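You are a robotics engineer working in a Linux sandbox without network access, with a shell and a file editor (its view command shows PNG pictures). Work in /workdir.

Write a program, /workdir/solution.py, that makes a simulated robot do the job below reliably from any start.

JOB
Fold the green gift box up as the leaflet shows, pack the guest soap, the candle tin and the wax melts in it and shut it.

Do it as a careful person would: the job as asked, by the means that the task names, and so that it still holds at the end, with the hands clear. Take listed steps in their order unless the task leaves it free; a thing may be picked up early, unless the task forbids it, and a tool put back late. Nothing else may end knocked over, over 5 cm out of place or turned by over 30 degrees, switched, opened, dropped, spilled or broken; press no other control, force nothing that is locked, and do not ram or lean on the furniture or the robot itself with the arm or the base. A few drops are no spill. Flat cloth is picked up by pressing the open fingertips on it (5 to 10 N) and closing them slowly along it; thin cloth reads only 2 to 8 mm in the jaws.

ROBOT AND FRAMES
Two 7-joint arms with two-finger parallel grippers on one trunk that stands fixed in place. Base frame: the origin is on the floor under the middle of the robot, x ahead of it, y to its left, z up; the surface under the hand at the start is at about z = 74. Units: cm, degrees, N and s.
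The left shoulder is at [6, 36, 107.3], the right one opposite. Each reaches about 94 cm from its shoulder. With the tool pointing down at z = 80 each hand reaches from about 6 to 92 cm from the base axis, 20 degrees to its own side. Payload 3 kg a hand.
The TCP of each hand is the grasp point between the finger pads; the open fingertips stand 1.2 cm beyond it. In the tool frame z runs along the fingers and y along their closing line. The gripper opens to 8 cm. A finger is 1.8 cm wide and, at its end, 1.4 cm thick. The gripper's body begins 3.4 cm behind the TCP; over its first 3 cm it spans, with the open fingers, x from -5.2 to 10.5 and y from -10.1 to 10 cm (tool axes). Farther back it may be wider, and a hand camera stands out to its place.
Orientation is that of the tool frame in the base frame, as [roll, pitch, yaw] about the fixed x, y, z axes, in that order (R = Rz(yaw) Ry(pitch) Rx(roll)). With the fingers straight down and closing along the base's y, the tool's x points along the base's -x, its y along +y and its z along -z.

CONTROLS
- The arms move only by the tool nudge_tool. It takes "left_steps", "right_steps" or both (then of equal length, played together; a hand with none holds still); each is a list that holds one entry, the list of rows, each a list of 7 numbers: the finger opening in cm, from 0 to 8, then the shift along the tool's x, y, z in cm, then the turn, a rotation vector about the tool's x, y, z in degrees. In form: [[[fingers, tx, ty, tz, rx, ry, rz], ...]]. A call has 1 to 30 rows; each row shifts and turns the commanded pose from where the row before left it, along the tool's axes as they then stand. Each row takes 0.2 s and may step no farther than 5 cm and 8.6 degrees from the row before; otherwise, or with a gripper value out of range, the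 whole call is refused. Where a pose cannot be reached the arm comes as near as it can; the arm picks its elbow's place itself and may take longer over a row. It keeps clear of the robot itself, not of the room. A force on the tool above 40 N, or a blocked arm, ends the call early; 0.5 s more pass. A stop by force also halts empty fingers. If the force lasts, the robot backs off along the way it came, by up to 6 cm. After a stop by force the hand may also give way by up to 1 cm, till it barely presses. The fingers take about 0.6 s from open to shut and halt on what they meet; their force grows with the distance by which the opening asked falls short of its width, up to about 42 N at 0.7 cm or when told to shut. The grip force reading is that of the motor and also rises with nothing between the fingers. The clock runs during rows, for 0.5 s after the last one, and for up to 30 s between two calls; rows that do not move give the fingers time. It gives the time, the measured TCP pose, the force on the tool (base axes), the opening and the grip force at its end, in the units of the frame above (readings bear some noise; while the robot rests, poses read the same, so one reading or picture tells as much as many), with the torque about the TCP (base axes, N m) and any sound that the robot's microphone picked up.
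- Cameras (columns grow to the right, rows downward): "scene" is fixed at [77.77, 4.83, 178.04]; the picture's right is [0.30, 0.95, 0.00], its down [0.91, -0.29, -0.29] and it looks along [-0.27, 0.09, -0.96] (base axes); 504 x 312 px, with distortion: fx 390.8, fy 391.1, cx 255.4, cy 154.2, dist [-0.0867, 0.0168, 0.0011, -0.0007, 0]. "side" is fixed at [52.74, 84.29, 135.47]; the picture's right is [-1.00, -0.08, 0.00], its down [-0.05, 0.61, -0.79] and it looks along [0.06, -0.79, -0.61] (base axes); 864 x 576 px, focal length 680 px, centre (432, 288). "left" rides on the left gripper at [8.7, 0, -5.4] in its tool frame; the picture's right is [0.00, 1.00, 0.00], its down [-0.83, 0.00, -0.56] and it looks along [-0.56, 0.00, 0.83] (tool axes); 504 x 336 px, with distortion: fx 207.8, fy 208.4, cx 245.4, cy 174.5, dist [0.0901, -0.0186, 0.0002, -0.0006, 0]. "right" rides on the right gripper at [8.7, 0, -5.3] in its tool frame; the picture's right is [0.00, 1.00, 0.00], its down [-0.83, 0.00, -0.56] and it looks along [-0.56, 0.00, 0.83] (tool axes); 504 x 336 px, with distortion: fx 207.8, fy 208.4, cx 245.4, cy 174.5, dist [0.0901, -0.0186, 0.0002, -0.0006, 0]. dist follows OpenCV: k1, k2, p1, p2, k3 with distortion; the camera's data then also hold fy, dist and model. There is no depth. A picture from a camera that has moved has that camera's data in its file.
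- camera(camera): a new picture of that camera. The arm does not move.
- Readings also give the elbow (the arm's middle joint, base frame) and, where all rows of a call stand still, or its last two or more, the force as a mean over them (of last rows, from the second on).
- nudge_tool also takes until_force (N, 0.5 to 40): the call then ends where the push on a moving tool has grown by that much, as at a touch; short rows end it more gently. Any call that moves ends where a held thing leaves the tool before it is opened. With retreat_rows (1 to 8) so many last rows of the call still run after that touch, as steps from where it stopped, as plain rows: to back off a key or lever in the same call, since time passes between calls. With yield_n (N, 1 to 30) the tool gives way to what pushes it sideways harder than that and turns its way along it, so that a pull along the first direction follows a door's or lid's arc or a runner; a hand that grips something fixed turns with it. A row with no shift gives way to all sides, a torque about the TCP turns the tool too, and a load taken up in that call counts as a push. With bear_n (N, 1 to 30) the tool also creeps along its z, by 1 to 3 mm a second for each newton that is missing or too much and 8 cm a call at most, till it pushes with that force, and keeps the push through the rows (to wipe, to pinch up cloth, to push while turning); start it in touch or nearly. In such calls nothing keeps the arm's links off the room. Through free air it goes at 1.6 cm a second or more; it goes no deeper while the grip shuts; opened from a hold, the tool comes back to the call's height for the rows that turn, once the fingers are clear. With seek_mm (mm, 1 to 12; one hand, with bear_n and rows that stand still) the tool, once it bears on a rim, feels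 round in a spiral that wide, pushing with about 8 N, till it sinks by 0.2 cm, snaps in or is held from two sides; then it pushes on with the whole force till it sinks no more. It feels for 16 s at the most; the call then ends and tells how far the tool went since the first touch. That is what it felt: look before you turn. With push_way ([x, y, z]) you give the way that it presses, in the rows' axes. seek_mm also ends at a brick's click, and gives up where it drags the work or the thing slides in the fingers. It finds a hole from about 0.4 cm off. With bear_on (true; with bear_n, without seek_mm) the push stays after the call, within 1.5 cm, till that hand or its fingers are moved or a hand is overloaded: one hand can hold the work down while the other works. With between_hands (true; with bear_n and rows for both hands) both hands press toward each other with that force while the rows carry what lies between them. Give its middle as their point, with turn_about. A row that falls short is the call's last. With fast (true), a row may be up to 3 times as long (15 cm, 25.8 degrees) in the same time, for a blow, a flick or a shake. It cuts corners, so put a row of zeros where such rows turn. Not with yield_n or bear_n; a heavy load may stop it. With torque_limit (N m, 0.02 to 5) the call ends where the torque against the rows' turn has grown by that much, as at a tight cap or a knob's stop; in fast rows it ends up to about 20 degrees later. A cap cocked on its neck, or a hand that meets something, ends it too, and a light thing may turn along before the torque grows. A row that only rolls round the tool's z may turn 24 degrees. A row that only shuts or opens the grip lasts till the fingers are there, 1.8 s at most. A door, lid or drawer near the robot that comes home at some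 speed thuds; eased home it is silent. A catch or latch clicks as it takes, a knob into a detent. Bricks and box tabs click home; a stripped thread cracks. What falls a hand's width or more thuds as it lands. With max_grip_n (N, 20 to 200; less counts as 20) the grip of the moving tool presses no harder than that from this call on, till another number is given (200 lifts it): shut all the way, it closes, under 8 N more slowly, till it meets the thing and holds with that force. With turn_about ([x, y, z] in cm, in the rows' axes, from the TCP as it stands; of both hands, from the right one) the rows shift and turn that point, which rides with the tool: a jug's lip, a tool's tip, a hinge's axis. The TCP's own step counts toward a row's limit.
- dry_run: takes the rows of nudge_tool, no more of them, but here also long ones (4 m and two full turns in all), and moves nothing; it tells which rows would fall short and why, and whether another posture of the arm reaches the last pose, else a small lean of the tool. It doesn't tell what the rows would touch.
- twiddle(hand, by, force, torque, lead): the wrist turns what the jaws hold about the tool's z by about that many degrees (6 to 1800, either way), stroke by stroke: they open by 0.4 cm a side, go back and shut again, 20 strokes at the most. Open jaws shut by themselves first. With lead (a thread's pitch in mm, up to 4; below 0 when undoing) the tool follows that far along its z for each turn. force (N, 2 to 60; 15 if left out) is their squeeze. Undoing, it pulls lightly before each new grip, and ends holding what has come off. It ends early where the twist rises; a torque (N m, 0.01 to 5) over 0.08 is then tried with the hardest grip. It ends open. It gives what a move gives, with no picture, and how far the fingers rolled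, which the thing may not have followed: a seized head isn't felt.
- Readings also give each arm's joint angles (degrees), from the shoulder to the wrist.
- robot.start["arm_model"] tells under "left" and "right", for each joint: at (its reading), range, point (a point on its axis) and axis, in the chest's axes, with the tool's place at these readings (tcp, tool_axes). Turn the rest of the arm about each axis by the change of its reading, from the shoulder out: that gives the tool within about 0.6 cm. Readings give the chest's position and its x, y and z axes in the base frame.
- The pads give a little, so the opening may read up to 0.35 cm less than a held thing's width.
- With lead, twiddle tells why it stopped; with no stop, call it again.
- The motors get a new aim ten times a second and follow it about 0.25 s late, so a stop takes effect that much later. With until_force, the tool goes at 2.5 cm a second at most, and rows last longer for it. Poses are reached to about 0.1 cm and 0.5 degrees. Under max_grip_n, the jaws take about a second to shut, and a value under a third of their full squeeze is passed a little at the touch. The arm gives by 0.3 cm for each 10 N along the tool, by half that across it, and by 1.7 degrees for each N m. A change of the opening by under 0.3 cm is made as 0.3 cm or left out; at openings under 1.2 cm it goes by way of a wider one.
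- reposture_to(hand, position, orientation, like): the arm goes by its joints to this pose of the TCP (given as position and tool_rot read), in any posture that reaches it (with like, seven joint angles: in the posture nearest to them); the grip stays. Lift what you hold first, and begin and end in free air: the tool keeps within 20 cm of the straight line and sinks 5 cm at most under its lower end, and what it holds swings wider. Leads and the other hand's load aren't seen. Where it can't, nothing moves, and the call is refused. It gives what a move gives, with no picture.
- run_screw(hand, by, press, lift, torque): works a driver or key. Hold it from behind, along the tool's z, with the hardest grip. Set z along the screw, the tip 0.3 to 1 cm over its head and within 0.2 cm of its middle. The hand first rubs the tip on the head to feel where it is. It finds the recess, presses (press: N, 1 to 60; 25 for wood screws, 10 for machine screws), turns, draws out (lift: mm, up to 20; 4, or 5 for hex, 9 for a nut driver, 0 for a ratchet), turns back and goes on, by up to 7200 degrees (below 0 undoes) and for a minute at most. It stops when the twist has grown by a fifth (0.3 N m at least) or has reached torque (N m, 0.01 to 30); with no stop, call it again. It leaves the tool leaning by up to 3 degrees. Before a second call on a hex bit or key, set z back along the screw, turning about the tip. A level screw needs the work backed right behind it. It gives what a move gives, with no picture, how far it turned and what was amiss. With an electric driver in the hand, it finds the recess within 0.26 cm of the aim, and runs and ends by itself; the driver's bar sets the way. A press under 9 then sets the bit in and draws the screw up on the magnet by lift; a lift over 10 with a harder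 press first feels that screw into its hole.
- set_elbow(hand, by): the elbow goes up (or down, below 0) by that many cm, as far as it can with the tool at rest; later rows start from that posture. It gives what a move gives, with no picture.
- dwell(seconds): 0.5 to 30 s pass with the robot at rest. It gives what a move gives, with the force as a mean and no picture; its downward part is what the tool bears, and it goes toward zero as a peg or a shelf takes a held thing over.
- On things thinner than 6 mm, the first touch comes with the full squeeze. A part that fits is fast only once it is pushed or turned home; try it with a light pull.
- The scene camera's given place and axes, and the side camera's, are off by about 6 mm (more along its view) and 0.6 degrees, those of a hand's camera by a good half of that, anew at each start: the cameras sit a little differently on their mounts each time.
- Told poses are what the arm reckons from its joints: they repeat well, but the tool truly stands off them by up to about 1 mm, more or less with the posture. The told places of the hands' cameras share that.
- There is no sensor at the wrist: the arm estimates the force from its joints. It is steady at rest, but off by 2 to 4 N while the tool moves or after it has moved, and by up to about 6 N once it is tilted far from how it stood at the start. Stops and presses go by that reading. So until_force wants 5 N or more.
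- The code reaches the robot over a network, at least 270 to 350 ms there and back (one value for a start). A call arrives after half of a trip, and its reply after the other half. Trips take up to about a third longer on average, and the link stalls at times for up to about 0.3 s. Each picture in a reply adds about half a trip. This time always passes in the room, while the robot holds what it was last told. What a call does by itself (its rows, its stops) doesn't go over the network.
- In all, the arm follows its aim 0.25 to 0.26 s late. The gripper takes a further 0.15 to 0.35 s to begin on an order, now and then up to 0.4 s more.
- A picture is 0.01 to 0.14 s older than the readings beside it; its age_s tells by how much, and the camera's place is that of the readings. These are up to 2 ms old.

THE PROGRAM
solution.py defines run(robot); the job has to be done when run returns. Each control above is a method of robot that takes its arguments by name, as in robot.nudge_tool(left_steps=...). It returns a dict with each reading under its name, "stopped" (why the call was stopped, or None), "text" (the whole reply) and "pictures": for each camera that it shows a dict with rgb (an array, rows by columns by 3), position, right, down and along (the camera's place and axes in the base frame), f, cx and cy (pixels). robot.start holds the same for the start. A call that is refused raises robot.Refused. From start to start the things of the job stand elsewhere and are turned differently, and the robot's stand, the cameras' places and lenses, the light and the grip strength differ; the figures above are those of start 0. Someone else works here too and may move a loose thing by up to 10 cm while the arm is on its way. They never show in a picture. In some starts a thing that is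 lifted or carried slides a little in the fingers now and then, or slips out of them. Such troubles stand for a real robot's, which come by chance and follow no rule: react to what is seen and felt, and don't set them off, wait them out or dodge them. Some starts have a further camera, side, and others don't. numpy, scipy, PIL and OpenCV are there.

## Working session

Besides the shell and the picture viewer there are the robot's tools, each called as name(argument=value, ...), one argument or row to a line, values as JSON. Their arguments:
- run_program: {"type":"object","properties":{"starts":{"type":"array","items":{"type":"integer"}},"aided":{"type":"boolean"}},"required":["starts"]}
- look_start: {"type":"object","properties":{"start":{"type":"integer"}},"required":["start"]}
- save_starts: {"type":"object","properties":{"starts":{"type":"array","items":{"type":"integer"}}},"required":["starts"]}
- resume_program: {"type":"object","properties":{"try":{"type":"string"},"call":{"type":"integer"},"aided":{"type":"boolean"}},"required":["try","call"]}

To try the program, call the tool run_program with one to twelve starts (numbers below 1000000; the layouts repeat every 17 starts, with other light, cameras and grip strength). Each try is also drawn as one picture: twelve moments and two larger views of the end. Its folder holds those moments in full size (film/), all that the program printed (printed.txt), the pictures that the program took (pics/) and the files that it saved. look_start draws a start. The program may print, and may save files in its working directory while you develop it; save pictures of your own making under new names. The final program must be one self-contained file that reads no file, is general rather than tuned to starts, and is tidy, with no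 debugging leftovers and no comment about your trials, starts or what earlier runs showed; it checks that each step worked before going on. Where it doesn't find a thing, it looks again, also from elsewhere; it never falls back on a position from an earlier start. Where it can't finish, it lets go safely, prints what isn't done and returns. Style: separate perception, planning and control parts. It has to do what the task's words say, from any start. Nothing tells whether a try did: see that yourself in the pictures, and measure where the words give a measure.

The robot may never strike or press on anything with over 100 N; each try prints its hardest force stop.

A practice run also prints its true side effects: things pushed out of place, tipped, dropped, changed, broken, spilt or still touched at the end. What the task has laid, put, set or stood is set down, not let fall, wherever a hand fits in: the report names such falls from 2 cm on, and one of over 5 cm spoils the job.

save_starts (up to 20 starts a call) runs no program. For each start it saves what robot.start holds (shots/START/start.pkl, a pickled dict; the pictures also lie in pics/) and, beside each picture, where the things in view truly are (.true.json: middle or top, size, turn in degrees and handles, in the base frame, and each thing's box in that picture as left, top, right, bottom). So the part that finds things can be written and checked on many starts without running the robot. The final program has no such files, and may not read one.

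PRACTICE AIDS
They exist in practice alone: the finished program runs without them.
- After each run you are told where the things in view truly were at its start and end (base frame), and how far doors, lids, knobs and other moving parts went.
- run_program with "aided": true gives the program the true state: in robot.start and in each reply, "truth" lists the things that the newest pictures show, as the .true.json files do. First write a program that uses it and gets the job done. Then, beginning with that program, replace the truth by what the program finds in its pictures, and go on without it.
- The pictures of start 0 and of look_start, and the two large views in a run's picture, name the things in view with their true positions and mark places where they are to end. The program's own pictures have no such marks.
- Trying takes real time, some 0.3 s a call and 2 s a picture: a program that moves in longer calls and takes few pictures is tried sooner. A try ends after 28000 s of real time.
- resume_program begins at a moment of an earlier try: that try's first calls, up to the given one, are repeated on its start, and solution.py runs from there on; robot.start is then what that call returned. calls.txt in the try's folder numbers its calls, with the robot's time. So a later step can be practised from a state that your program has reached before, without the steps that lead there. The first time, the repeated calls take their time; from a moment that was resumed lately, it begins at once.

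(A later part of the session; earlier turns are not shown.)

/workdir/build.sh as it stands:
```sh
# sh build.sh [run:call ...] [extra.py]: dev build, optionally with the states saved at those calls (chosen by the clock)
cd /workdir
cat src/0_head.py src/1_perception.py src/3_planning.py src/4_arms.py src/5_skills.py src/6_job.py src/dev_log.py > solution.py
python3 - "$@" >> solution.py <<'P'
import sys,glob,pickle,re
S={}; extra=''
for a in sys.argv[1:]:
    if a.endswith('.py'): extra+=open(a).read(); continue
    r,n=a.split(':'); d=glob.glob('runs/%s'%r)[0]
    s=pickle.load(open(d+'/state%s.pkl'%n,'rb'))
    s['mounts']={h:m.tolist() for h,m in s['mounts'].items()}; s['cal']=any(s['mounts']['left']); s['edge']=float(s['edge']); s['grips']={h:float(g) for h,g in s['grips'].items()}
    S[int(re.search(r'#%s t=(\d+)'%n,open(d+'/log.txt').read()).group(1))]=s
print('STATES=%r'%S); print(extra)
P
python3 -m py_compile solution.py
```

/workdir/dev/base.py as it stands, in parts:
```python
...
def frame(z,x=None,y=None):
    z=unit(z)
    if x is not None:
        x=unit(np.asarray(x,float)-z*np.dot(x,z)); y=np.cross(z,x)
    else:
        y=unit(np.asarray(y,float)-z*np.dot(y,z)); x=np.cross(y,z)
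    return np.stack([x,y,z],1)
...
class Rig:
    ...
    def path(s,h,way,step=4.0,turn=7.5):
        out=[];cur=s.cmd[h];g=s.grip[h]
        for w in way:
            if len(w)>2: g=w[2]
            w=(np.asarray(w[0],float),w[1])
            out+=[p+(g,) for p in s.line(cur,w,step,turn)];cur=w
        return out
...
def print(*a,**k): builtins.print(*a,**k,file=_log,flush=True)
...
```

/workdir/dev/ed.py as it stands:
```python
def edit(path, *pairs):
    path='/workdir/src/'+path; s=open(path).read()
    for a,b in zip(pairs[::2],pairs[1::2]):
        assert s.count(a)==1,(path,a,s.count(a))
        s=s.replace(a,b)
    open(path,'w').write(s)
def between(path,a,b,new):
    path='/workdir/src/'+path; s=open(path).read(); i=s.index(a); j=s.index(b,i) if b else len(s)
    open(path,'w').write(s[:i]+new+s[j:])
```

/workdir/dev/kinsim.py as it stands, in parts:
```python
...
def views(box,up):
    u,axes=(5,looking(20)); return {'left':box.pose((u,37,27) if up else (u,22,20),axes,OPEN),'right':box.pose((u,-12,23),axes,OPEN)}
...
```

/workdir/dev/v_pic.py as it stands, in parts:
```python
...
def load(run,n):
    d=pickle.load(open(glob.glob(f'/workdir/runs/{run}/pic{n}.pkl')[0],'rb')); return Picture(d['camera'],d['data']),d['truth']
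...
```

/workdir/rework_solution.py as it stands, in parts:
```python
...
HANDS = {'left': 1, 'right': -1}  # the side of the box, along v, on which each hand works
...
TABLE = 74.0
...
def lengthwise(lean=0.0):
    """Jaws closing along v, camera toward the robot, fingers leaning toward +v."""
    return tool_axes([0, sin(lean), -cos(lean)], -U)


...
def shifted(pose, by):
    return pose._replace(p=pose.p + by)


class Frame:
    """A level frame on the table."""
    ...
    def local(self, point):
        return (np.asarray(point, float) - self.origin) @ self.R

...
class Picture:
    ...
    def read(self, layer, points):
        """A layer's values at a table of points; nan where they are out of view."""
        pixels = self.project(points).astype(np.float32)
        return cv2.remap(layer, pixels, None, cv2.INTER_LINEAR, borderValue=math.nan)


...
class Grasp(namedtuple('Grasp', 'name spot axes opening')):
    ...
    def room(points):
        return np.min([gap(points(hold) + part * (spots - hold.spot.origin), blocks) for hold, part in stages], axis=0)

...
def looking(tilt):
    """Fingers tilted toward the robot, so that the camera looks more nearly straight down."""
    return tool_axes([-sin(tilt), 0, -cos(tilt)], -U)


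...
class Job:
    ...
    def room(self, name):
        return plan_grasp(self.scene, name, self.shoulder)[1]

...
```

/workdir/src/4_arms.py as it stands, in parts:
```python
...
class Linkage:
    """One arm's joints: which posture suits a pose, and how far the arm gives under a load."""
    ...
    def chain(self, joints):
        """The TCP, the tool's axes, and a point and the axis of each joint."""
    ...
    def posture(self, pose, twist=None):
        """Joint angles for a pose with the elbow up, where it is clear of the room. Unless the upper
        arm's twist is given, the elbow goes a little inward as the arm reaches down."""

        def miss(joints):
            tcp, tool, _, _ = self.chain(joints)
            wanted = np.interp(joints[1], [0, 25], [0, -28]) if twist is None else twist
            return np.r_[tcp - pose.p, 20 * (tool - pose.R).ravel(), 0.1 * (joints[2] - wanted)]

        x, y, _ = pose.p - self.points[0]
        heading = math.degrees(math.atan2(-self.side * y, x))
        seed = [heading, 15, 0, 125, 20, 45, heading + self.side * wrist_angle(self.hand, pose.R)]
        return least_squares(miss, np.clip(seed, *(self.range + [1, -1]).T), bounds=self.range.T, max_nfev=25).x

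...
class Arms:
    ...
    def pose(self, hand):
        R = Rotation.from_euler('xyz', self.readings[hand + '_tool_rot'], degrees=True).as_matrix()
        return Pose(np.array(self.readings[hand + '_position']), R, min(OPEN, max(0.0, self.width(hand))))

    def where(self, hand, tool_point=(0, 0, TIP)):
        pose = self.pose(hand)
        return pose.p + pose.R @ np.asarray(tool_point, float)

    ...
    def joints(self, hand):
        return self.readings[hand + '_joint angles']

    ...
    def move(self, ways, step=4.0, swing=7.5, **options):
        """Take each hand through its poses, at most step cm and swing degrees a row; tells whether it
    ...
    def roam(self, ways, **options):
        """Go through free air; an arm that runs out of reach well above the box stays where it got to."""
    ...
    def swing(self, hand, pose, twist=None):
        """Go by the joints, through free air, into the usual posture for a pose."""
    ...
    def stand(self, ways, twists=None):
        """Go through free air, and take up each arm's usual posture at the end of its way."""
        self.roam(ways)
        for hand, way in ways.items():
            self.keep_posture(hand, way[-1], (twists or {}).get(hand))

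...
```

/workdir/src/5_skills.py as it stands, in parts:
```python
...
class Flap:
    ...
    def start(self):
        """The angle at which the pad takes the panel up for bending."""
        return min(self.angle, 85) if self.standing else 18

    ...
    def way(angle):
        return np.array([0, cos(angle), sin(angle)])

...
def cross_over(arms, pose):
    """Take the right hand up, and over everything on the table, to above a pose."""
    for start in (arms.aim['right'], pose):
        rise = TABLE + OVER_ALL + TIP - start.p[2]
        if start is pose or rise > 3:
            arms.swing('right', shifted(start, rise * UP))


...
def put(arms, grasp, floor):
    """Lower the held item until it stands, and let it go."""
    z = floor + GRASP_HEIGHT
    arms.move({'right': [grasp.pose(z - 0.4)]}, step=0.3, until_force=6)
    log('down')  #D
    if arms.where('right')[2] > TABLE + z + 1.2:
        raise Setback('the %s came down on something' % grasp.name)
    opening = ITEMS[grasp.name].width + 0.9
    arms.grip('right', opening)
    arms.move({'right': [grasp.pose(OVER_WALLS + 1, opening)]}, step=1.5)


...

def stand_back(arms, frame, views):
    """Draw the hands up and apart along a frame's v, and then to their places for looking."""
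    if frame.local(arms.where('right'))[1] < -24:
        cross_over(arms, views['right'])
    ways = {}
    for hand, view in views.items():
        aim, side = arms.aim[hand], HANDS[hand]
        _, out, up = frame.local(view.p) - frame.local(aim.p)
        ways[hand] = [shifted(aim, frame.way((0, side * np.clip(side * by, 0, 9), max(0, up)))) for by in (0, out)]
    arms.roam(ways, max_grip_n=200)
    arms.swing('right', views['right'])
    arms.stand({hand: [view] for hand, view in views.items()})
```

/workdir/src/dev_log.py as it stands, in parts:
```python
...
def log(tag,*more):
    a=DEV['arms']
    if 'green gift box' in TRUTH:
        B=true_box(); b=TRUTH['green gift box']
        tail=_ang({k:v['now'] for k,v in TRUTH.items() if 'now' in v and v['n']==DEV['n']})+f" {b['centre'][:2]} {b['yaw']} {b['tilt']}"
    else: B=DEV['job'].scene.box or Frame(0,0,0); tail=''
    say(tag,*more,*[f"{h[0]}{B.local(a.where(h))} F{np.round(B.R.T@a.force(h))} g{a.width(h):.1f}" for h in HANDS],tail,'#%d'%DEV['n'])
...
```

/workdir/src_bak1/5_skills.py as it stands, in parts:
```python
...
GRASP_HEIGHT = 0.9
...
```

```bash
cd /workdir && python3 - <<'E'
import sys; sys.path.insert(0,'dev')
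from ed import *
s=open('src/5_skills.py').read()
a=s.index('def stand_back')
s=s[:a]+'''def stand_back(arms, frame, views):
    """Draw the hands up and apart along a frame's v, and then to their places for looking. Before the right
    hand comes in from its side of the table, the left one makes room."""

    def up_and_out(hand):
        aim, side = arms.aim[hand], HANDS[hand]
        _, out, up = frame.local(views[hand].p) - frame.local(aim.p)
        return [shifted(aim, frame.way((0, side * np.clip(side * by, 0, 9), max(0, up)))) for by in (0, out)]

    if frame.local(arms.where('right'))[1] < -22:
        arms.stand({'left': [*up_and_out('left'), views['left']]})
        cross_over(arms, views['right'])
    arms.roam({hand: up_and_out(hand) for hand in HANDS}, max_grip_n=200)
    arms.swing('right', views['right'])
    arms.stand({hand: [view] for hand, view in views.items()})
'''
open('src/5_skills.py','w').write(s)
edit('5_skills.py','''    """Lower the held item until it stands, and let it go."""
    z = floor + GRASP_HEIGHT
    arms.move({'right': [grasp.pose(z - 0.4)]}, step=0.3, until_force=6)
    log('down')  #D
''','''    """Lower the held item until it stands, and let it go. A touch that comes early has to be felt twice."""
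    z = floor + GRASP_HEIGHT
    for _ in range(2):
        if arms.where('right')[2] > TABLE + z + 0.3:
            arms.move({'right': [grasp.pose(z - 0.4)]}, step=0.3, until_force=6)
            log('down')  #D
''')
edit('4_arms.py','''        """Joint angles for a pose with the elbow up, where it is clear of the room. Unless the upper
        arm's twist is given, the elbow goes a little inward as the arm reaches down."""

        def miss(joints):
            tcp, tool, _, _ = self.chain(joints)
            wanted = np.interp(joints[1], [0, 25], [0, -28]) if twist is None else twist
            return np.r_[tcp - pose.p, 20 * (tool - pose.R).ravel(), 0.1 * (joints[2] - wanted)]
''','''        """Joint angles for a pose with the elbow up, where it is clear of the room. Unless the upper arm's twist
        is given, the elbow goes a little inward as the arm reaches down, and keeps off the wall on the right."""

        def miss(joints):
            tcp, tool, points, _ = self.chain(joints)
            wanted = np.interp(joints[1], [0, 25], [0, -28]) if twist is None else twist
            stray = max(0, -points[3, 1] - abs(points[0, 1]) - 2) if twist is None else 0
            return np.r_[tcp - pose.p, 20 * (tool - pose.R).ravel(), 0.1 * (joints[2] - wanted), 2 * stray]
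''')
E
sh build.sh; python3 - <<'E'
import sys,pickle,os; os.chdir('/tmp'); sys.path.insert(0,'/workdir')
import numpy as np, solution as S
st=pickle.load(open('/workdir/shots/12/start.pkl','rb'))
L=S.Linkage(st,'right')
for x,y,z,yaw in [(36,-22,30,-65),(36,-22,30,100),(43,-25,30,-60),(36,-9,30,90),(38,-33,30,0),(61,-40,30,150),(89,-28,30,90),(55,-7,23,0),(45,-38,30,0),(70,-45,30,0)]:
    p=S.Frame(x,y,yaw).pose((0,0,z-1.2),S.lengthwise(),8); q=L.posture(p); t,R,pts,_=L.chain(q)
    print((x,y,yaw),q.round(),pts[3].round(1),np.linalg.norm(t-p.p).round(2))
E
```

```text
(36, -22, -65) [ 15. -38.  10. 158.   7.  60.  84.] [ -7.  -38.1 137.2] 0.14
(36, -22, 100) [ 15. -38.  10. 158.   7.  60. -81.] [ -7.  -38.1 137.2] 0.14
(43, -25, -60) [ 17. -26.   0. 150.   0.  56.  77.] [ -0.4 -37.9 139.3] 0.0
(36, -9, 90) [ 36. -23.   5. 147.   3.  56. -50.] [  1.9 -38.1 139.6] 0.22
(38, -33, 0) [  5. -40.  -0. 160.   0.  60.   5.] [ -8.  -37.3 136.8] 0.0
(61, -40, 150) [  -1.    2.   -3.  120.    0.   57. -154.] [ 15.6 -36.6 138.5] 0.0
(89, -28, 90) [ 13.  64. -27.  26.  25.  87. -89.] [ 37.7 -32.7 114.5] 2.93
(55, -7, 0) [ 42.  11. -12. 121.   3.  49.  29.] [ 17.4 -28.  136.9] 0.0
(45, -38, 0) [ -3. -26.  -0. 150.   0.  56.  -3.] [ -0.2 -35.7 139.4] 0.0
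(70, -45, 0) [ 11.  20. -22.  98.   8.  64. -13.] [ 24.1 -35.5 134.5] 0.0
```

```bash
cd /workdir && ls && cat build.sh final.sh ev.sh && wc -l src/*
```

```text
__pycache__
al.sh
baseline_solution.py
brief.sh
build.sh
dev
ev.sh
final.sh
fr.sh
geo0.py
grid.py
last.sh
lock.sh
ortho.py
pics
q.sh
rework_solution.py
runs
shots
show.sh
solution.py
src
src_bak1
src_bak2
src_bak3
src_bak4
start0
sum.sh
tabs.sh
v
# sh build.sh [run:call ...] [extra.py]: dev build, optionally with the states saved at those calls (chosen by the clock)
cd /workdir
cat src/0_head.py src/1_perception.py src/3_planning.py src/4_arms.py src/5_skills.py src/6_job.py src/dev_log.py > solution.py
python3 - "$@" >> solution.py <<'P'
import sys,glob,pickle,re
S={}; extra=''
for a in sys.argv[1:]:
    if a.endswith('.py'): extra+=open(a).read(); continue
    r,n=a.split(':'); d=glob.glob('runs/%s'%r)[0]
    s=pickle.load(open(d+'/state%s.pkl'%n,'rb'))
    s['mounts']={h:m.tolist() for h,m in s['mounts'].items()}; s['cal']=any(s['mounts']['left']); s['edge']=float(s['edge']); s['grips']={h:float(g) for h,g in s['grips'].items()}
    S[int(re.search(r'#%s t=(\d+)'%n,open(d+'/log.txt').read()).group(1))]=s
print('STATES=%r'%S); print(extra)
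P
python3 -m py_compile solution.py
# sh final.sh: the final program, without the development lines
cd /workdir
cat src/0_head.py src/1_perception.py src/3_planning.py src/4_arms.py src/5_skills.py src/6_job.py | grep -v '#D$' | sed 's/ as why:$/:/' > solution.py
python3 -m py_compile solution.py && python3 dev/lint.py solution.py
# sh ev.sh run: the events of each try, compact
for d in /workdir/runs/$1*; do echo -n "${d##*_start}: "; awk '/^==/{s=$2" "$3" "$4; if($(NF-2)>0 && $2!="pack") printf "[again %s] ", s} /^(SHORT|STOP|ELBOW|SETBACK|Traceback|MOVED [^g]|MOVED guest)/{gsub(/ +/," "); printf "%s: %s %s | ", s, substr($0,1,42), $NF} /^END/{printf "%s", $2}' $d/log.txt; echo; done | cut -c1-${2:-600}
   224 src/0_head.py
   321 src/1_perception.py
   217 src/3_planning.py
   229 src/4_arms.py
   607 src/5_skills.py
   332 src/6_job.py
    83 src/dev_log.py
    59 src/dev_run.py
     9 src/t1.py
  2081 total
```

```bash
cd /workdir && sh build.sh && echo built
```

```text
built
```

run_program(
  starts=[300,308,309,301,16],
  aided=true,
)

```text
start 300: the program ran to its end; ended at 946 s after 430 calls; force stops 0; side effects: none; picture: runs/126_start300/film.png
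truly, at the start (base frame, cm): green gift box middle [58.8, 12.3, 74.1], turned -12.0 degrees; guest soap middle [70.3, -26.5, 75.1], turned -64.0 degrees; green gift box inside top [58.8, 12.5, 74.3], turned -12.0 degrees; candle tin middle [83.9, -8.1, 75.1], turned 136.0 degrees; wax melts middle [74.0, -11.0, 75.0], turned 165.0 degrees; green gift box back wall middle [61.1, 23.3, 74.1], turned to -0.0 degrees (shut 90.0, open 0.0); green gift box left back ear middle [50.6, 25.4, 74.1], turned to 0.0 degrees (shut 90.0, open 0.0); green gift box left side middle [48.3, 14.5, 74.1], turned to 0.0 degrees (shut 90.0, open 0.0); green gift box right back ear middle [71.5, 21.0, 74.1], turned to 0.0 degrees (shut 90.0, open 0.0); green gift box right side middle [69.2, 10.1, 74.1], turned to 0.0 degrees (shut 90.0, open 0.0); green gift box lid middle [63.3, 33.7, 74.1], turned to 0.0 degrees (shut 90.0, open 0.0); green gift box left lid wing middle [53.9, 36.0, 74.1], turned to 0.0 degrees (shut 90.0, open 0.0); green gift box front wall middle [56.5, 1.4, 74.1], turned to -0.0 degrees (shut 90.0, open 0.0); green gift box left front ear middle [46.0, 3.5, 74.1], turned to -0.0 degrees (shut 90.0, open 0.0); green gift box inner wall middle [55.3, -4.1, 74.1], turned to 0.0 degrees (shut 90.0, open 0.0); green gift box wall top middle [55.9, -1.4, 74.1], turned to -0.0 degrees (shut 90.0, open 0.0)
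truly, at the end (base frame, cm): green gift box middle [55.9, 5.4, 74.1], turned -4.0 degrees; guest soap middle [58.6, 8.6, 75.4], turned -94.0 degrees; green gift box inside top [55.9, 5.6, 74.3], turned -4.0 degrees; candle tin middle [52.6, 8.2, 75.4], turned -138.0 degrees; wax melts middle [55.8, 1.7, 75.3], turned 86.0 degrees; green gift box wall top middle [55.3, -2.9, 79.2], turned to 88.7 degrees (shut 90.0, open 0.0); green gift box right front ear middle [60.5, -3.3, 76.7], turned to 89.6 degrees (shut 90.0, open 0.0); green gift box lid flap middle [55.4, -2.1, 77.0], turned to 86.8 degrees (shut 90.0, open 0.0); green gift box front wall middle [55.3, -3.2, 76.7], turned to 89.4 degrees (shut 90.0, open 0.0); green gift box inner wall middle [55.3, -2.5, 76.7], turned to 90.5 degrees (shut 90.0, open 0.0); green gift box lid middle [55.9, 6.1, 79.1], turned to 92.9 degrees (shut 90.0, open 0.0); green gift box left front ear middle [50.1, -2.5, 76.7], turned to 89.6 degrees (shut 90.0, open 0.0); green gift box right lid wing middle [63.6, 5.3, 77.1], turned to 91.0 degrees (shut 90.0, open 0.0); green gift box right side middle [64.0, 4.9, 76.7], turned to 89.3 degrees (shut 90.0, open 0.0); green gift box left lid wing middle [48.2, 6.4, 77.1], turned to 89.9 degrees (shut 90.0, open 0.0); green gift box left side middle [47.7, 6.0, 76.7], turned to 89.3 degrees (shut 90.0, open 0.0)
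truly, parts that move: green gift box back wall turns from 90 (shut) to 0 (open) degrees: -0 at the start, -0 to 90.5 on the way, 87.5 at the end; green gift box left back ear turns from 90 (shut) to 0 (open) degrees: 0 at the start, -13.4 to 167.6 on the way, 89.4 at the end; green gift box left side turns from 90 (shut) to 0 (open) degrees: 0 at the start, 0 to 143.3 on the way, 89.3 at the end; green gift box right back ear turns from 90 (shut) to 0 (open) degrees: 0 at the start, -17.1 to 170.2 on the way, 89.5 at the end; green gift box right side turns from 90 (shut) to 0 (open) degrees: 0 at the start, 0 to 145.1 on the way, 89.3 at the end; green gift box lid turns from 90 (shut) to 0 (open) degrees: 0 at the start, -1.5 to 92.9 on the way, 92.9 at the end; green gift box left lid wing turns from 90 (shut) to 0 (open) degrees: 0 at the start, 0 to 165.4 on the way, 89.9 at the end; green gift box front wall turns from 90 (shut) to 0 (open) degrees: -0 at the start, -0.1 to 90.6 on the way, 89.4 at the end
The box is folded, packed and shut.

start 308: the program ran to its end; ended at 946 s after 434 calls; force stops 0; side effects: none; picture: runs/126_start308/film.png
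truly, at the start (base frame, cm): green gift box middle [59.5, 12.6, 74.1], turned 3.0 degrees; guest soap middle [42.4, -18.4, 75.1], turned 120.0 degrees; green gift box inside top [59.4, 12.7, 74.3], turned 3.0 degrees; candle tin middle [62.8, -14.6, 75.1], turned -151.0 degrees; wax melts middle [51.4, -16.1, 75.0], turned -30.0 degrees; green gift box back wall middle [58.9, 23.7, 74.1], turned to -0.0 degrees (shut 90.0, open 0.0); green gift box left side middle [48.8, 12.0, 74.1], turned to -0.0 degrees (shut 90.0, open 0.0); green gift box left back ear middle [48.3, 23.2, 74.1], turned to 0.0 degrees (shut 90.0, open 0.0); green gift box right side middle [70.1, 13.1, 74.1], turned to -0.0 degrees (shut 90.0, open 0.0); green gift box front wall middle [60.0, 1.4, 74.1], turned to -0.0 degrees (shut 90.0, open 0.0); green gift box right back ear middle [69.5, 24.2, 74.1], turned to 0.0 degrees (shut 90.0, open 0.0); green gift box left front ear middle [49.4, 0.8, 74.1], turned to -0.0 degrees (shut 90.0, open 0.0); green gift box wall top middle [60.1, -1.4, 74.1], turned to -0.0 degrees (shut 90.0, open 0.0); green gift box lid middle [58.4, 34.4, 74.1], turned to 0.0 degrees (shut 90.0, open 0.0); gift box leaflet middle [83.5, 23.8, 87.3], turned -78.0 degrees; green gift box left lid wing middle [48.7, 34.2, 74.1], turned to 0.0 degrees (shut 90.0, open 0.0)
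truly, at the end (base frame, cm): green gift box middle [50.7, 5.0, 74.1], turned 3.0 degrees; guest soap middle [53.0, 8.4, 75.4], turned 93.0 degrees; green gift box inside top [50.7, 5.2, 74.3], turned 3.0 degrees; candle tin middle [46.9, 7.5, 75.4], turned 122.0 degrees; wax melts middle [51.1, 1.3, 75.3], turned -87.0 degrees; green gift box wall top middle [51.2, -3.3, 79.2], turned to 89.6 degrees (shut 90.0, open 0.0); green gift box right front ear middle [56.4, -3.0, 76.7], turned to 89.6 degrees (shut 90.0, open 0.0); green gift box lid flap middle [51.1, -2.5, 77.0], turned to 86.7 degrees (shut 90.0, open 0.0); green gift box front wall middle [51.2, -3.7, 76.7], turned to 89.4 degrees (shut 90.0, open 0.0); green gift box inner wall middle [51.2, -3.0, 76.7], turned to 89.6 degrees (shut 90.0, open 0.0); green gift box lid middle [50.7, 5.7, 79.1], turned to 93.0 degrees (shut 90.0, open 0.0); green gift box left front ear middle [45.9, -3.6, 76.7], turned to 89.6 degrees (shut 90.0, open 0.0); green gift box right lid wing middle [58.4, 5.8, 77.1], turned to 89.6 degrees (shut 90.0, open 0.0); green gift box right side middle [58.9, 5.4, 76.7], turned to 89.3 degrees (shut 90.0, open 0.0); green gift box left lid wing middle [43.0, 5.0, 77.1], turned to 89.4 degrees (shut 90.0, open 0.0); green gift box left side middle [42.6, 4.6, 76.7], turned to 89.3 degrees (shut 90.0, open 0.0)
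truly, parts that move: green gift box back wall turns from 90 (shut) to 0 (open) degrees: -0 at the start, -0.3 to 90.5 on the way, 87.5 at the end; green gift box left side turns from 90 (shut) to 0 (open) degrees: -0 at the start, -0 to 141.1 on the way, 89.3 at the end; green gift box left back ear turns from 90 (shut) to 0 (open) degrees: 0 at the start, -8.8 to 170.2 on the way, 89.5 at the end; green gift box right side turns from 90 (shut) to 0 (open) degrees: -0 at the start, -0 to 144.7 on the way, 89.3 at the end; green gift box front wall turns from 90 (shut) to 0 (open) degrees: -0 at the start, -0.1 to 90.7 on the way, 89.4 at the end; green gift box right back ear turns from 90 (shut) to 0 (open) degrees: 0 at the start, -16.4 to 170.1 on the way, 89.4 at the end; green gift box left front ear turns from 90 (shut) to 0 (open) degrees: -0 at the start, -8.6 to 166.5 on the way, 89.6 at the end; green gift box wall top turns from 90 (shut) to 0 (open) degrees: -0 at the start, -0 to 97.9 on the way, 89.6 at the end
The box is folded, packed and shut.

start 309: the program ran to its end; ended at 880 s after 398 calls; force stops 0; side effects: none; picture: runs/126_start309/film.png
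truly, at the start (base frame, cm): green gift box middle [65.1, 7.7, 74.1], turned -12.0 degrees; guest soap middle [53.3, -17.6, 75.1], turned -57.0 degrees; green gift box inside top [65.1, 7.8, 74.3], turned -12.0 degrees; candle tin middle [53.4, -33.8, 75.1], turned 172.0 degrees; wax melts middle [63.9, -21.4, 75.0], turned -1.0 degrees; green gift box left side middle [54.7, 9.9, 74.1], turned to -0.0 degrees (shut 90.0, open 0.0); green gift box back wall middle [67.5, 18.6, 74.1], turned to -0.0 degrees (shut 90.0, open 0.0); green gift box left back ear middle [57.1, 20.8, 74.1], turned to 0.0 degrees (shut 90.0, open 0.0); green gift box front wall middle [62.7, -3.3, 74.1], turned to -0.0 degrees (shut 90.0, open 0.0); green gift box right side middle [75.5, 5.4, 74.1], turned to -0.0 degrees (shut 90.0, open 0.0); green gift box left front ear middle [52.3, -1.1, 74.1], turned to -0.0 degrees (shut 90.0, open 0.0); green gift box right back ear middle [77.9, 16.3, 74.1], turned to 0.0 degrees (shut 90.0, open 0.0); green gift box wall top middle [62.1, -6.0, 74.1], turned to -0.0 degrees (shut 90.0, open 0.0); green gift box lid middle [69.8, 29.0, 74.1], turned to 0.0 degrees (shut 90.0, open 0.0); green gift box left lid wing middle [60.4, 31.4, 74.1], turned to 0.0 degrees (shut 90.0, open 0.0); green gift box inner wall middle [61.5, -8.8, 74.1], turned to 0.0 degrees (shut 90.0, open 0.0)
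truly, at the end (base frame, cm): green gift box middle [57.7, 6.0, 74.1], turned 2.0 degrees; guest soap middle [59.9, 9.3, 75.4], turned -89.0 degrees; green gift box inside top [57.7, 6.2, 74.3], turned 2.0 degrees; candle tin middle [54.0, 8.4, 75.4], turned 84.0 degrees; wax melts middle [57.8, 2.2, 75.3], turned -87.0 degrees; green gift box wall top middle [58.0, -2.3, 79.2], turned to 89.5 degrees (shut 90.0, open 0.0); green gift box right front ear middle [63.3, -2.1, 76.7], turned to 89.6 degrees (shut 90.0, open 0.0); green gift box front wall middle [58.0, -2.7, 76.7], turned to 89.4 degrees (shut 90.0, open 0.0); green gift box lid flap middle [58.0, -1.5, 76.8], turned to 86.4 degrees (shut 90.0, open 0.0); green gift box inner wall middle [58.0, -2.0, 76.7], turned to 89.7 degrees (shut 90.0, open 0.0); green gift box lid middle [57.7, 6.7, 79.0], turned to 93.3 degrees (shut 90.0, open 0.0); green gift box left front ear middle [52.8, -2.5, 76.7], turned to 89.6 degrees (shut 90.0, open 0.0); green gift box right lid wing middle [65.4, 6.7, 77.1], turned to 89.5 degrees (shut 90.0, open 0.0); green gift box right side middle [65.9, 6.3, 76.7], turned to 89.4 degrees (shut 90.0, open 0.0); green gift box left lid wing middle [50.0, 6.1, 77.1], turned to 90.5 degrees (shut 90.0, open 0.0); green gift box left side middle [49.5, 5.7, 76.7], turned to 89.4 degrees (shut 90.0, open 0.0)
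truly, parts that move: green gift box left side turns from 90 (shut) to 0 (open) degrees: -0 at the start, -0 to 141.6 on the way, 89.4 at the end; green gift box back wall turns from 90 (shut) to 0 (open) degrees: -0 at the start, -0.2 to 90.5 on the way, 87.5 at the end; green gift box left back ear turns from 90 (shut) to 0 (open) degrees: 0 at the start, -9.8 to 167 on the way, 89.4 at the end; green gift box front wall turns from 90 (shut) to 0 (open) degrees: -0 at the start, -0.1 to 90.8 on the way, 89.4 at the end; green gift box right side turns from 90 (shut) to 0 (open) degrees: -0 at the start, -0 to 144.2 on the way, 89.4 at the end; green gift box left front ear turns from 90 (shut) to 0 (open) degrees: -0 at the start, -9.6 to 169.4 on the way, 89.6 at the end; green gift box right back ear turns from 90 (shut) to 0 (open) degrees: 0 at the start, -14.9 to 167 on the way, 89.4 at the end; green gift box wall top turns from 90 (shut) to 0 (open) degrees: -0 at the start, -0 to 97.3 on the way, 89.5 at the end
The box is folded, packed and shut.

start 301: the program ran to its end; ended at 1070 s after 480 calls; force stops 0; side effects: none; picture: runs/126_start301/film.png
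truly, at the start (base frame, cm): green gift box middle [58.4, 11.4, 74.1], turned 7.0 degrees; guest soap middle [60.3, -15.7, 75.1], turned 165.0 degrees; green gift box inside top [58.4, 11.6, 74.3], turned 7.0 degrees; candle tin middle [43.3, -11.2, 75.1], turned 161.0 degrees; wax melts middle [35.9, -9.2, 75.0], turned 106.0 degrees; green gift box right lid wing middle [65.3, 34.6, 74.1], turned to 0.0 degrees (shut 90.0, open 0.0); green gift box lid middle [55.8, 33.1, 74.1], turned to 0.0 degrees (shut 90.0, open 0.0); green gift box right back ear middle [67.6, 23.7, 74.1], turned to 0.0 degrees (shut 90.0, open 0.0); green gift box back wall middle [57.0, 22.5, 74.1], turned to -0.0 degrees (shut 90.0, open 0.0); green gift box lid flap middle [54.5, 43.2, 74.1], turned to 0.0 degrees (shut 90.0, open 0.0); green gift box left lid wing middle [46.1, 32.2, 74.1], turned to 0.0 degrees (shut 90.0, open 0.0); green gift box inner wall middle [60.4, -5.3, 74.1], turned to 0.0 degrees (shut 90.0, open 0.0); green gift box wall top middle [60.1, -2.5, 74.1], turned to -0.0 degrees (shut 90.0, open 0.0); green gift box left back ear middle [46.5, 21.2, 74.1], turned to 0.0 degrees (shut 90.0, open 0.0); green gift box right side middle [69.0, 12.7, 74.1], turned to -0.0 degrees (shut 90.0, open 0.0); green gift box front wall middle [59.7, 0.3, 74.1], turned to -0.0 degrees (shut 90.0, open 0.0)
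truly, at the end (base frame, cm): green gift box middle [49.9, 4.6, 74.1], turned 3.0 degrees; guest soap middle [52.2, 7.9, 75.4], turned 92.0 degrees; green gift box inside top [49.9, 4.7, 74.3], turned 3.0 degrees; green gift box wall top middle [50.3, -3.8, 79.2], turned to 89.6 degrees (shut 90.0, open 0.0); green gift box right front ear middle [55.5, -3.5, 76.7], turned to 89.6 degrees (shut 90.0, open 0.0); green gift box lid flap middle [50.2, -2.9, 77.0], turned to 86.9 degrees (shut 90.0, open 0.0); green gift box front wall middle [50.3, -4.1, 76.7], turned to 89.4 degrees (shut 90.0, open 0.0); green gift box inner wall middle [50.3, -3.4, 76.7], turned to 89.6 degrees (shut 90.0, open 0.0); green gift box lid middle [49.9, 5.3, 79.1], turned to 92.8 degrees (shut 90.0, open 0.0); green gift box left front ear middle [45.0, -4.0, 76.7], turned to 89.6 degrees (shut 90.0, open 0.0); green gift box right lid wing middle [57.6, 5.3, 77.2], turned to 89.5 degrees (shut 90.0, open 0.0); green gift box right side middle [58.1, 4.9, 76.7], turned to 89.3 degrees (shut 90.0, open 0.0); green gift box left lid wing middle [42.2, 4.6, 77.2], turned to 89.4 degrees (shut 90.0, open 0.0); green gift box left side middle [41.7, 4.2, 76.7], turned to 89.3 degrees (shut 90.0, open 0.0); green gift box right back ear middle [54.9, 13.1, 76.7], turned to 89.5 degrees (shut 90.0, open 0.0); green gift box back wall middle [49.5, 13.3, 76.7], turned to 87.5 degrees (shut 90.0, open 0.0)
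truly, parts that move: green gift box right lid wing turns from 90 (shut) to 0 (open) degrees: 0 at the start, 0 to 163.3 on the way, 89.5 at the end; green gift box lid turns from 90 (shut) to 0 (open) degrees: 0 at the start, -1.3 to 92.8 on the way, 92.8 at the end; green gift box right back ear turns from 90 (shut) to 0 (open) degrees: 0 at the start, -18.2 to 170.3 on the way, 89.5 at the end; green gift box back wall turns from 90 (shut) to 0 (open) degrees: -0 at the start, -0.1 to 90.5 on the way, 87.5 at the end; green gift box lid flap turns from 90 (shut) to 0 (open) degrees: 0 at the start, -6.5 to 118.6 on the way, 86.9 at the end; green gift box left lid wing turns from 90 (shut) to 0 (open) degrees: 0 at the start, 0 to 163.8 on the way, 89.4 at the end; green gift box inner wall turns from 90 (shut) to 0 (open) degrees: 0 at the start, 0 to 109.2 on the way, 89.6 at the end; green gift box wall top turns from 90 (shut) to 0 (open) degrees: -0 at the start, -0 to 96.9 on the way, 89.6 at the end
Setback: stopped in row 4 (right hand): the held thing left the tool; the commanded pose is now the measured one
The box is folded, packed and shut.

start 16: the program ran to its end; ended at 1002 s after 455 calls; force stops 0; side effects: none; picture: runs/126_start16/film.png
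truly, at the start (base frame, cm): green gift box middle [64.9, 9.3, 74.1], turned -25.0 degrees; guest soap middle [62.9, -27.1, 75.1], turned -127.0 degrees; green gift box inside top [65.0, 9.5, 74.3], turned -25.0 degrees; candle tin middle [89.0, -27.6, 75.1], turned -88.0 degrees; wax melts middle [61.6, -40.0, 75.0], turned 161.0 degrees; green gift box left side middle [55.2, 13.8, 74.1], turned to 0.0 degrees (shut 90.0, open 0.0); green gift box left front ear middle [50.5, 3.5, 74.1], turned to -0.0 degrees (shut 90.0, open 0.0); green gift box left back ear middle [59.9, 23.9, 74.1], turned to 0.0 degrees (shut 90.0, open 0.0); green gift box front wall middle [60.2, -0.9, 74.1], turned to -0.0 degrees (shut 90.0, open 0.0); green gift box wall top middle [59.0, -3.4, 74.1], turned to -0.0 degrees (shut 90.0, open 0.0); green gift box inner wall middle [57.9, -6.0, 74.1], turned to 0.0 degrees (shut 90.0, open 0.0); green gift box back wall middle [69.6, 19.4, 74.1], turned to -0.0 degrees (shut 90.0, open 0.0); green gift box right side middle [74.6, 4.8, 74.1], turned to 0.0 degrees (shut 90.0, open 0.0); green gift box right front ear middle [69.9, -5.4, 74.1], turned to -0.0 degrees (shut 90.0, open 0.0); green gift box left lid wing middle [65.4, 33.5, 74.1], turned to 0.0 degrees (shut 90.0, open 0.0); green gift box right back ear middle [79.2, 14.9, 74.1], turned to 0.0 degrees (shut 90.0, open 0.0)
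truly, at the end (base frame, cm): green gift box middle [61.2, 2.1, 74.1], turned -3.0 degrees; guest soap middle [64.0, 4.9, 75.4], turned -93.0 degrees; green gift box inside top [61.2, 2.3, 74.3], turned -3.0 degrees; wax melts middle [61.3, -1.8, 75.3], turned 88.0 degrees; green gift box wall top middle [60.9, -6.2, 79.2], turned to 89.2 degrees (shut 90.0, open 0.0); green gift box right front ear middle [66.1, -6.4, 76.7], turned to 89.6 degrees (shut 90.0, open 0.0); green gift box lid flap middle [60.9, -5.4, 76.9], turned to 86.5 degrees (shut 90.0, open 0.0); green gift box front wall middle [60.8, -6.5, 76.7], turned to 89.4 degrees (shut 90.0, open 0.0); green gift box inner wall middle [60.9, -5.8, 76.7], turned to 90.0 degrees (shut 90.0, open 0.0); green gift box lid middle [61.3, 2.8, 79.0], turned to 93.2 degrees (shut 90.0, open 0.0); green gift box left front ear middle [55.6, -6.0, 76.7], turned to 89.6 degrees (shut 90.0, open 0.0); green gift box right lid wing middle [69.0, 2.2, 77.1], turned to 89.8 degrees (shut 90.0, open 0.0); green gift box right side middle [69.4, 1.8, 76.7], turned to 89.4 degrees (shut 90.0, open 0.0); green gift box left lid wing middle [53.6, 2.9, 77.1], turned to 90.2 degrees (shut 90.0, open 0.0); green gift box left side middle [53.1, 2.5, 76.7], turned to 89.3 degrees (shut 90.0, open 0.0); green gift box right back ear middle [67.0, 10.2, 76.7], turned to 89.5 degrees (shut 90.0, open 0.0)
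truly, parts that move: green gift box left side turns from 90 (shut) to 0 (open) degrees: 0 at the start, 0 to 141.1 on the way, 89.3 at the end; green gift box left front ear turns from 90 (shut) to 0 (open) degrees: -0 at the start, -8.5 to 167.2 on the way, 89.6 at the end; green gift box left back ear turns from 90 (shut) to 0 (open) degrees: 0 at the start, -8.6 to 167.7 on the way, 89.4 at the end; green gift box front wall turns from 90 (shut) to 0 (open) degrees: -0 at the start, -0.1 to 90.7 on the way, 89.4 at the end; green gift box wall top turns from 90 (shut) to 0 (open) degrees: -0 at the start, -0 to 96.7 on the way, 89.2 at the end; green gift box inner wall turns from 90 (shut) to 0 (open) degrees: 0 at the start, 0 to 109 on the way, 90 at the end; green gift box back wall turns from 90 (shut) to 0 (open) degrees: -0 at the start, -0.1 to 90.5 on the way, 87.5 at the end; green gift box right side turns from 90 (shut) to 0 (open) degrees: 0 at the start, 0 to 144.8 on the way, 89.4 at the end
The box is folded, packed and shut.
```

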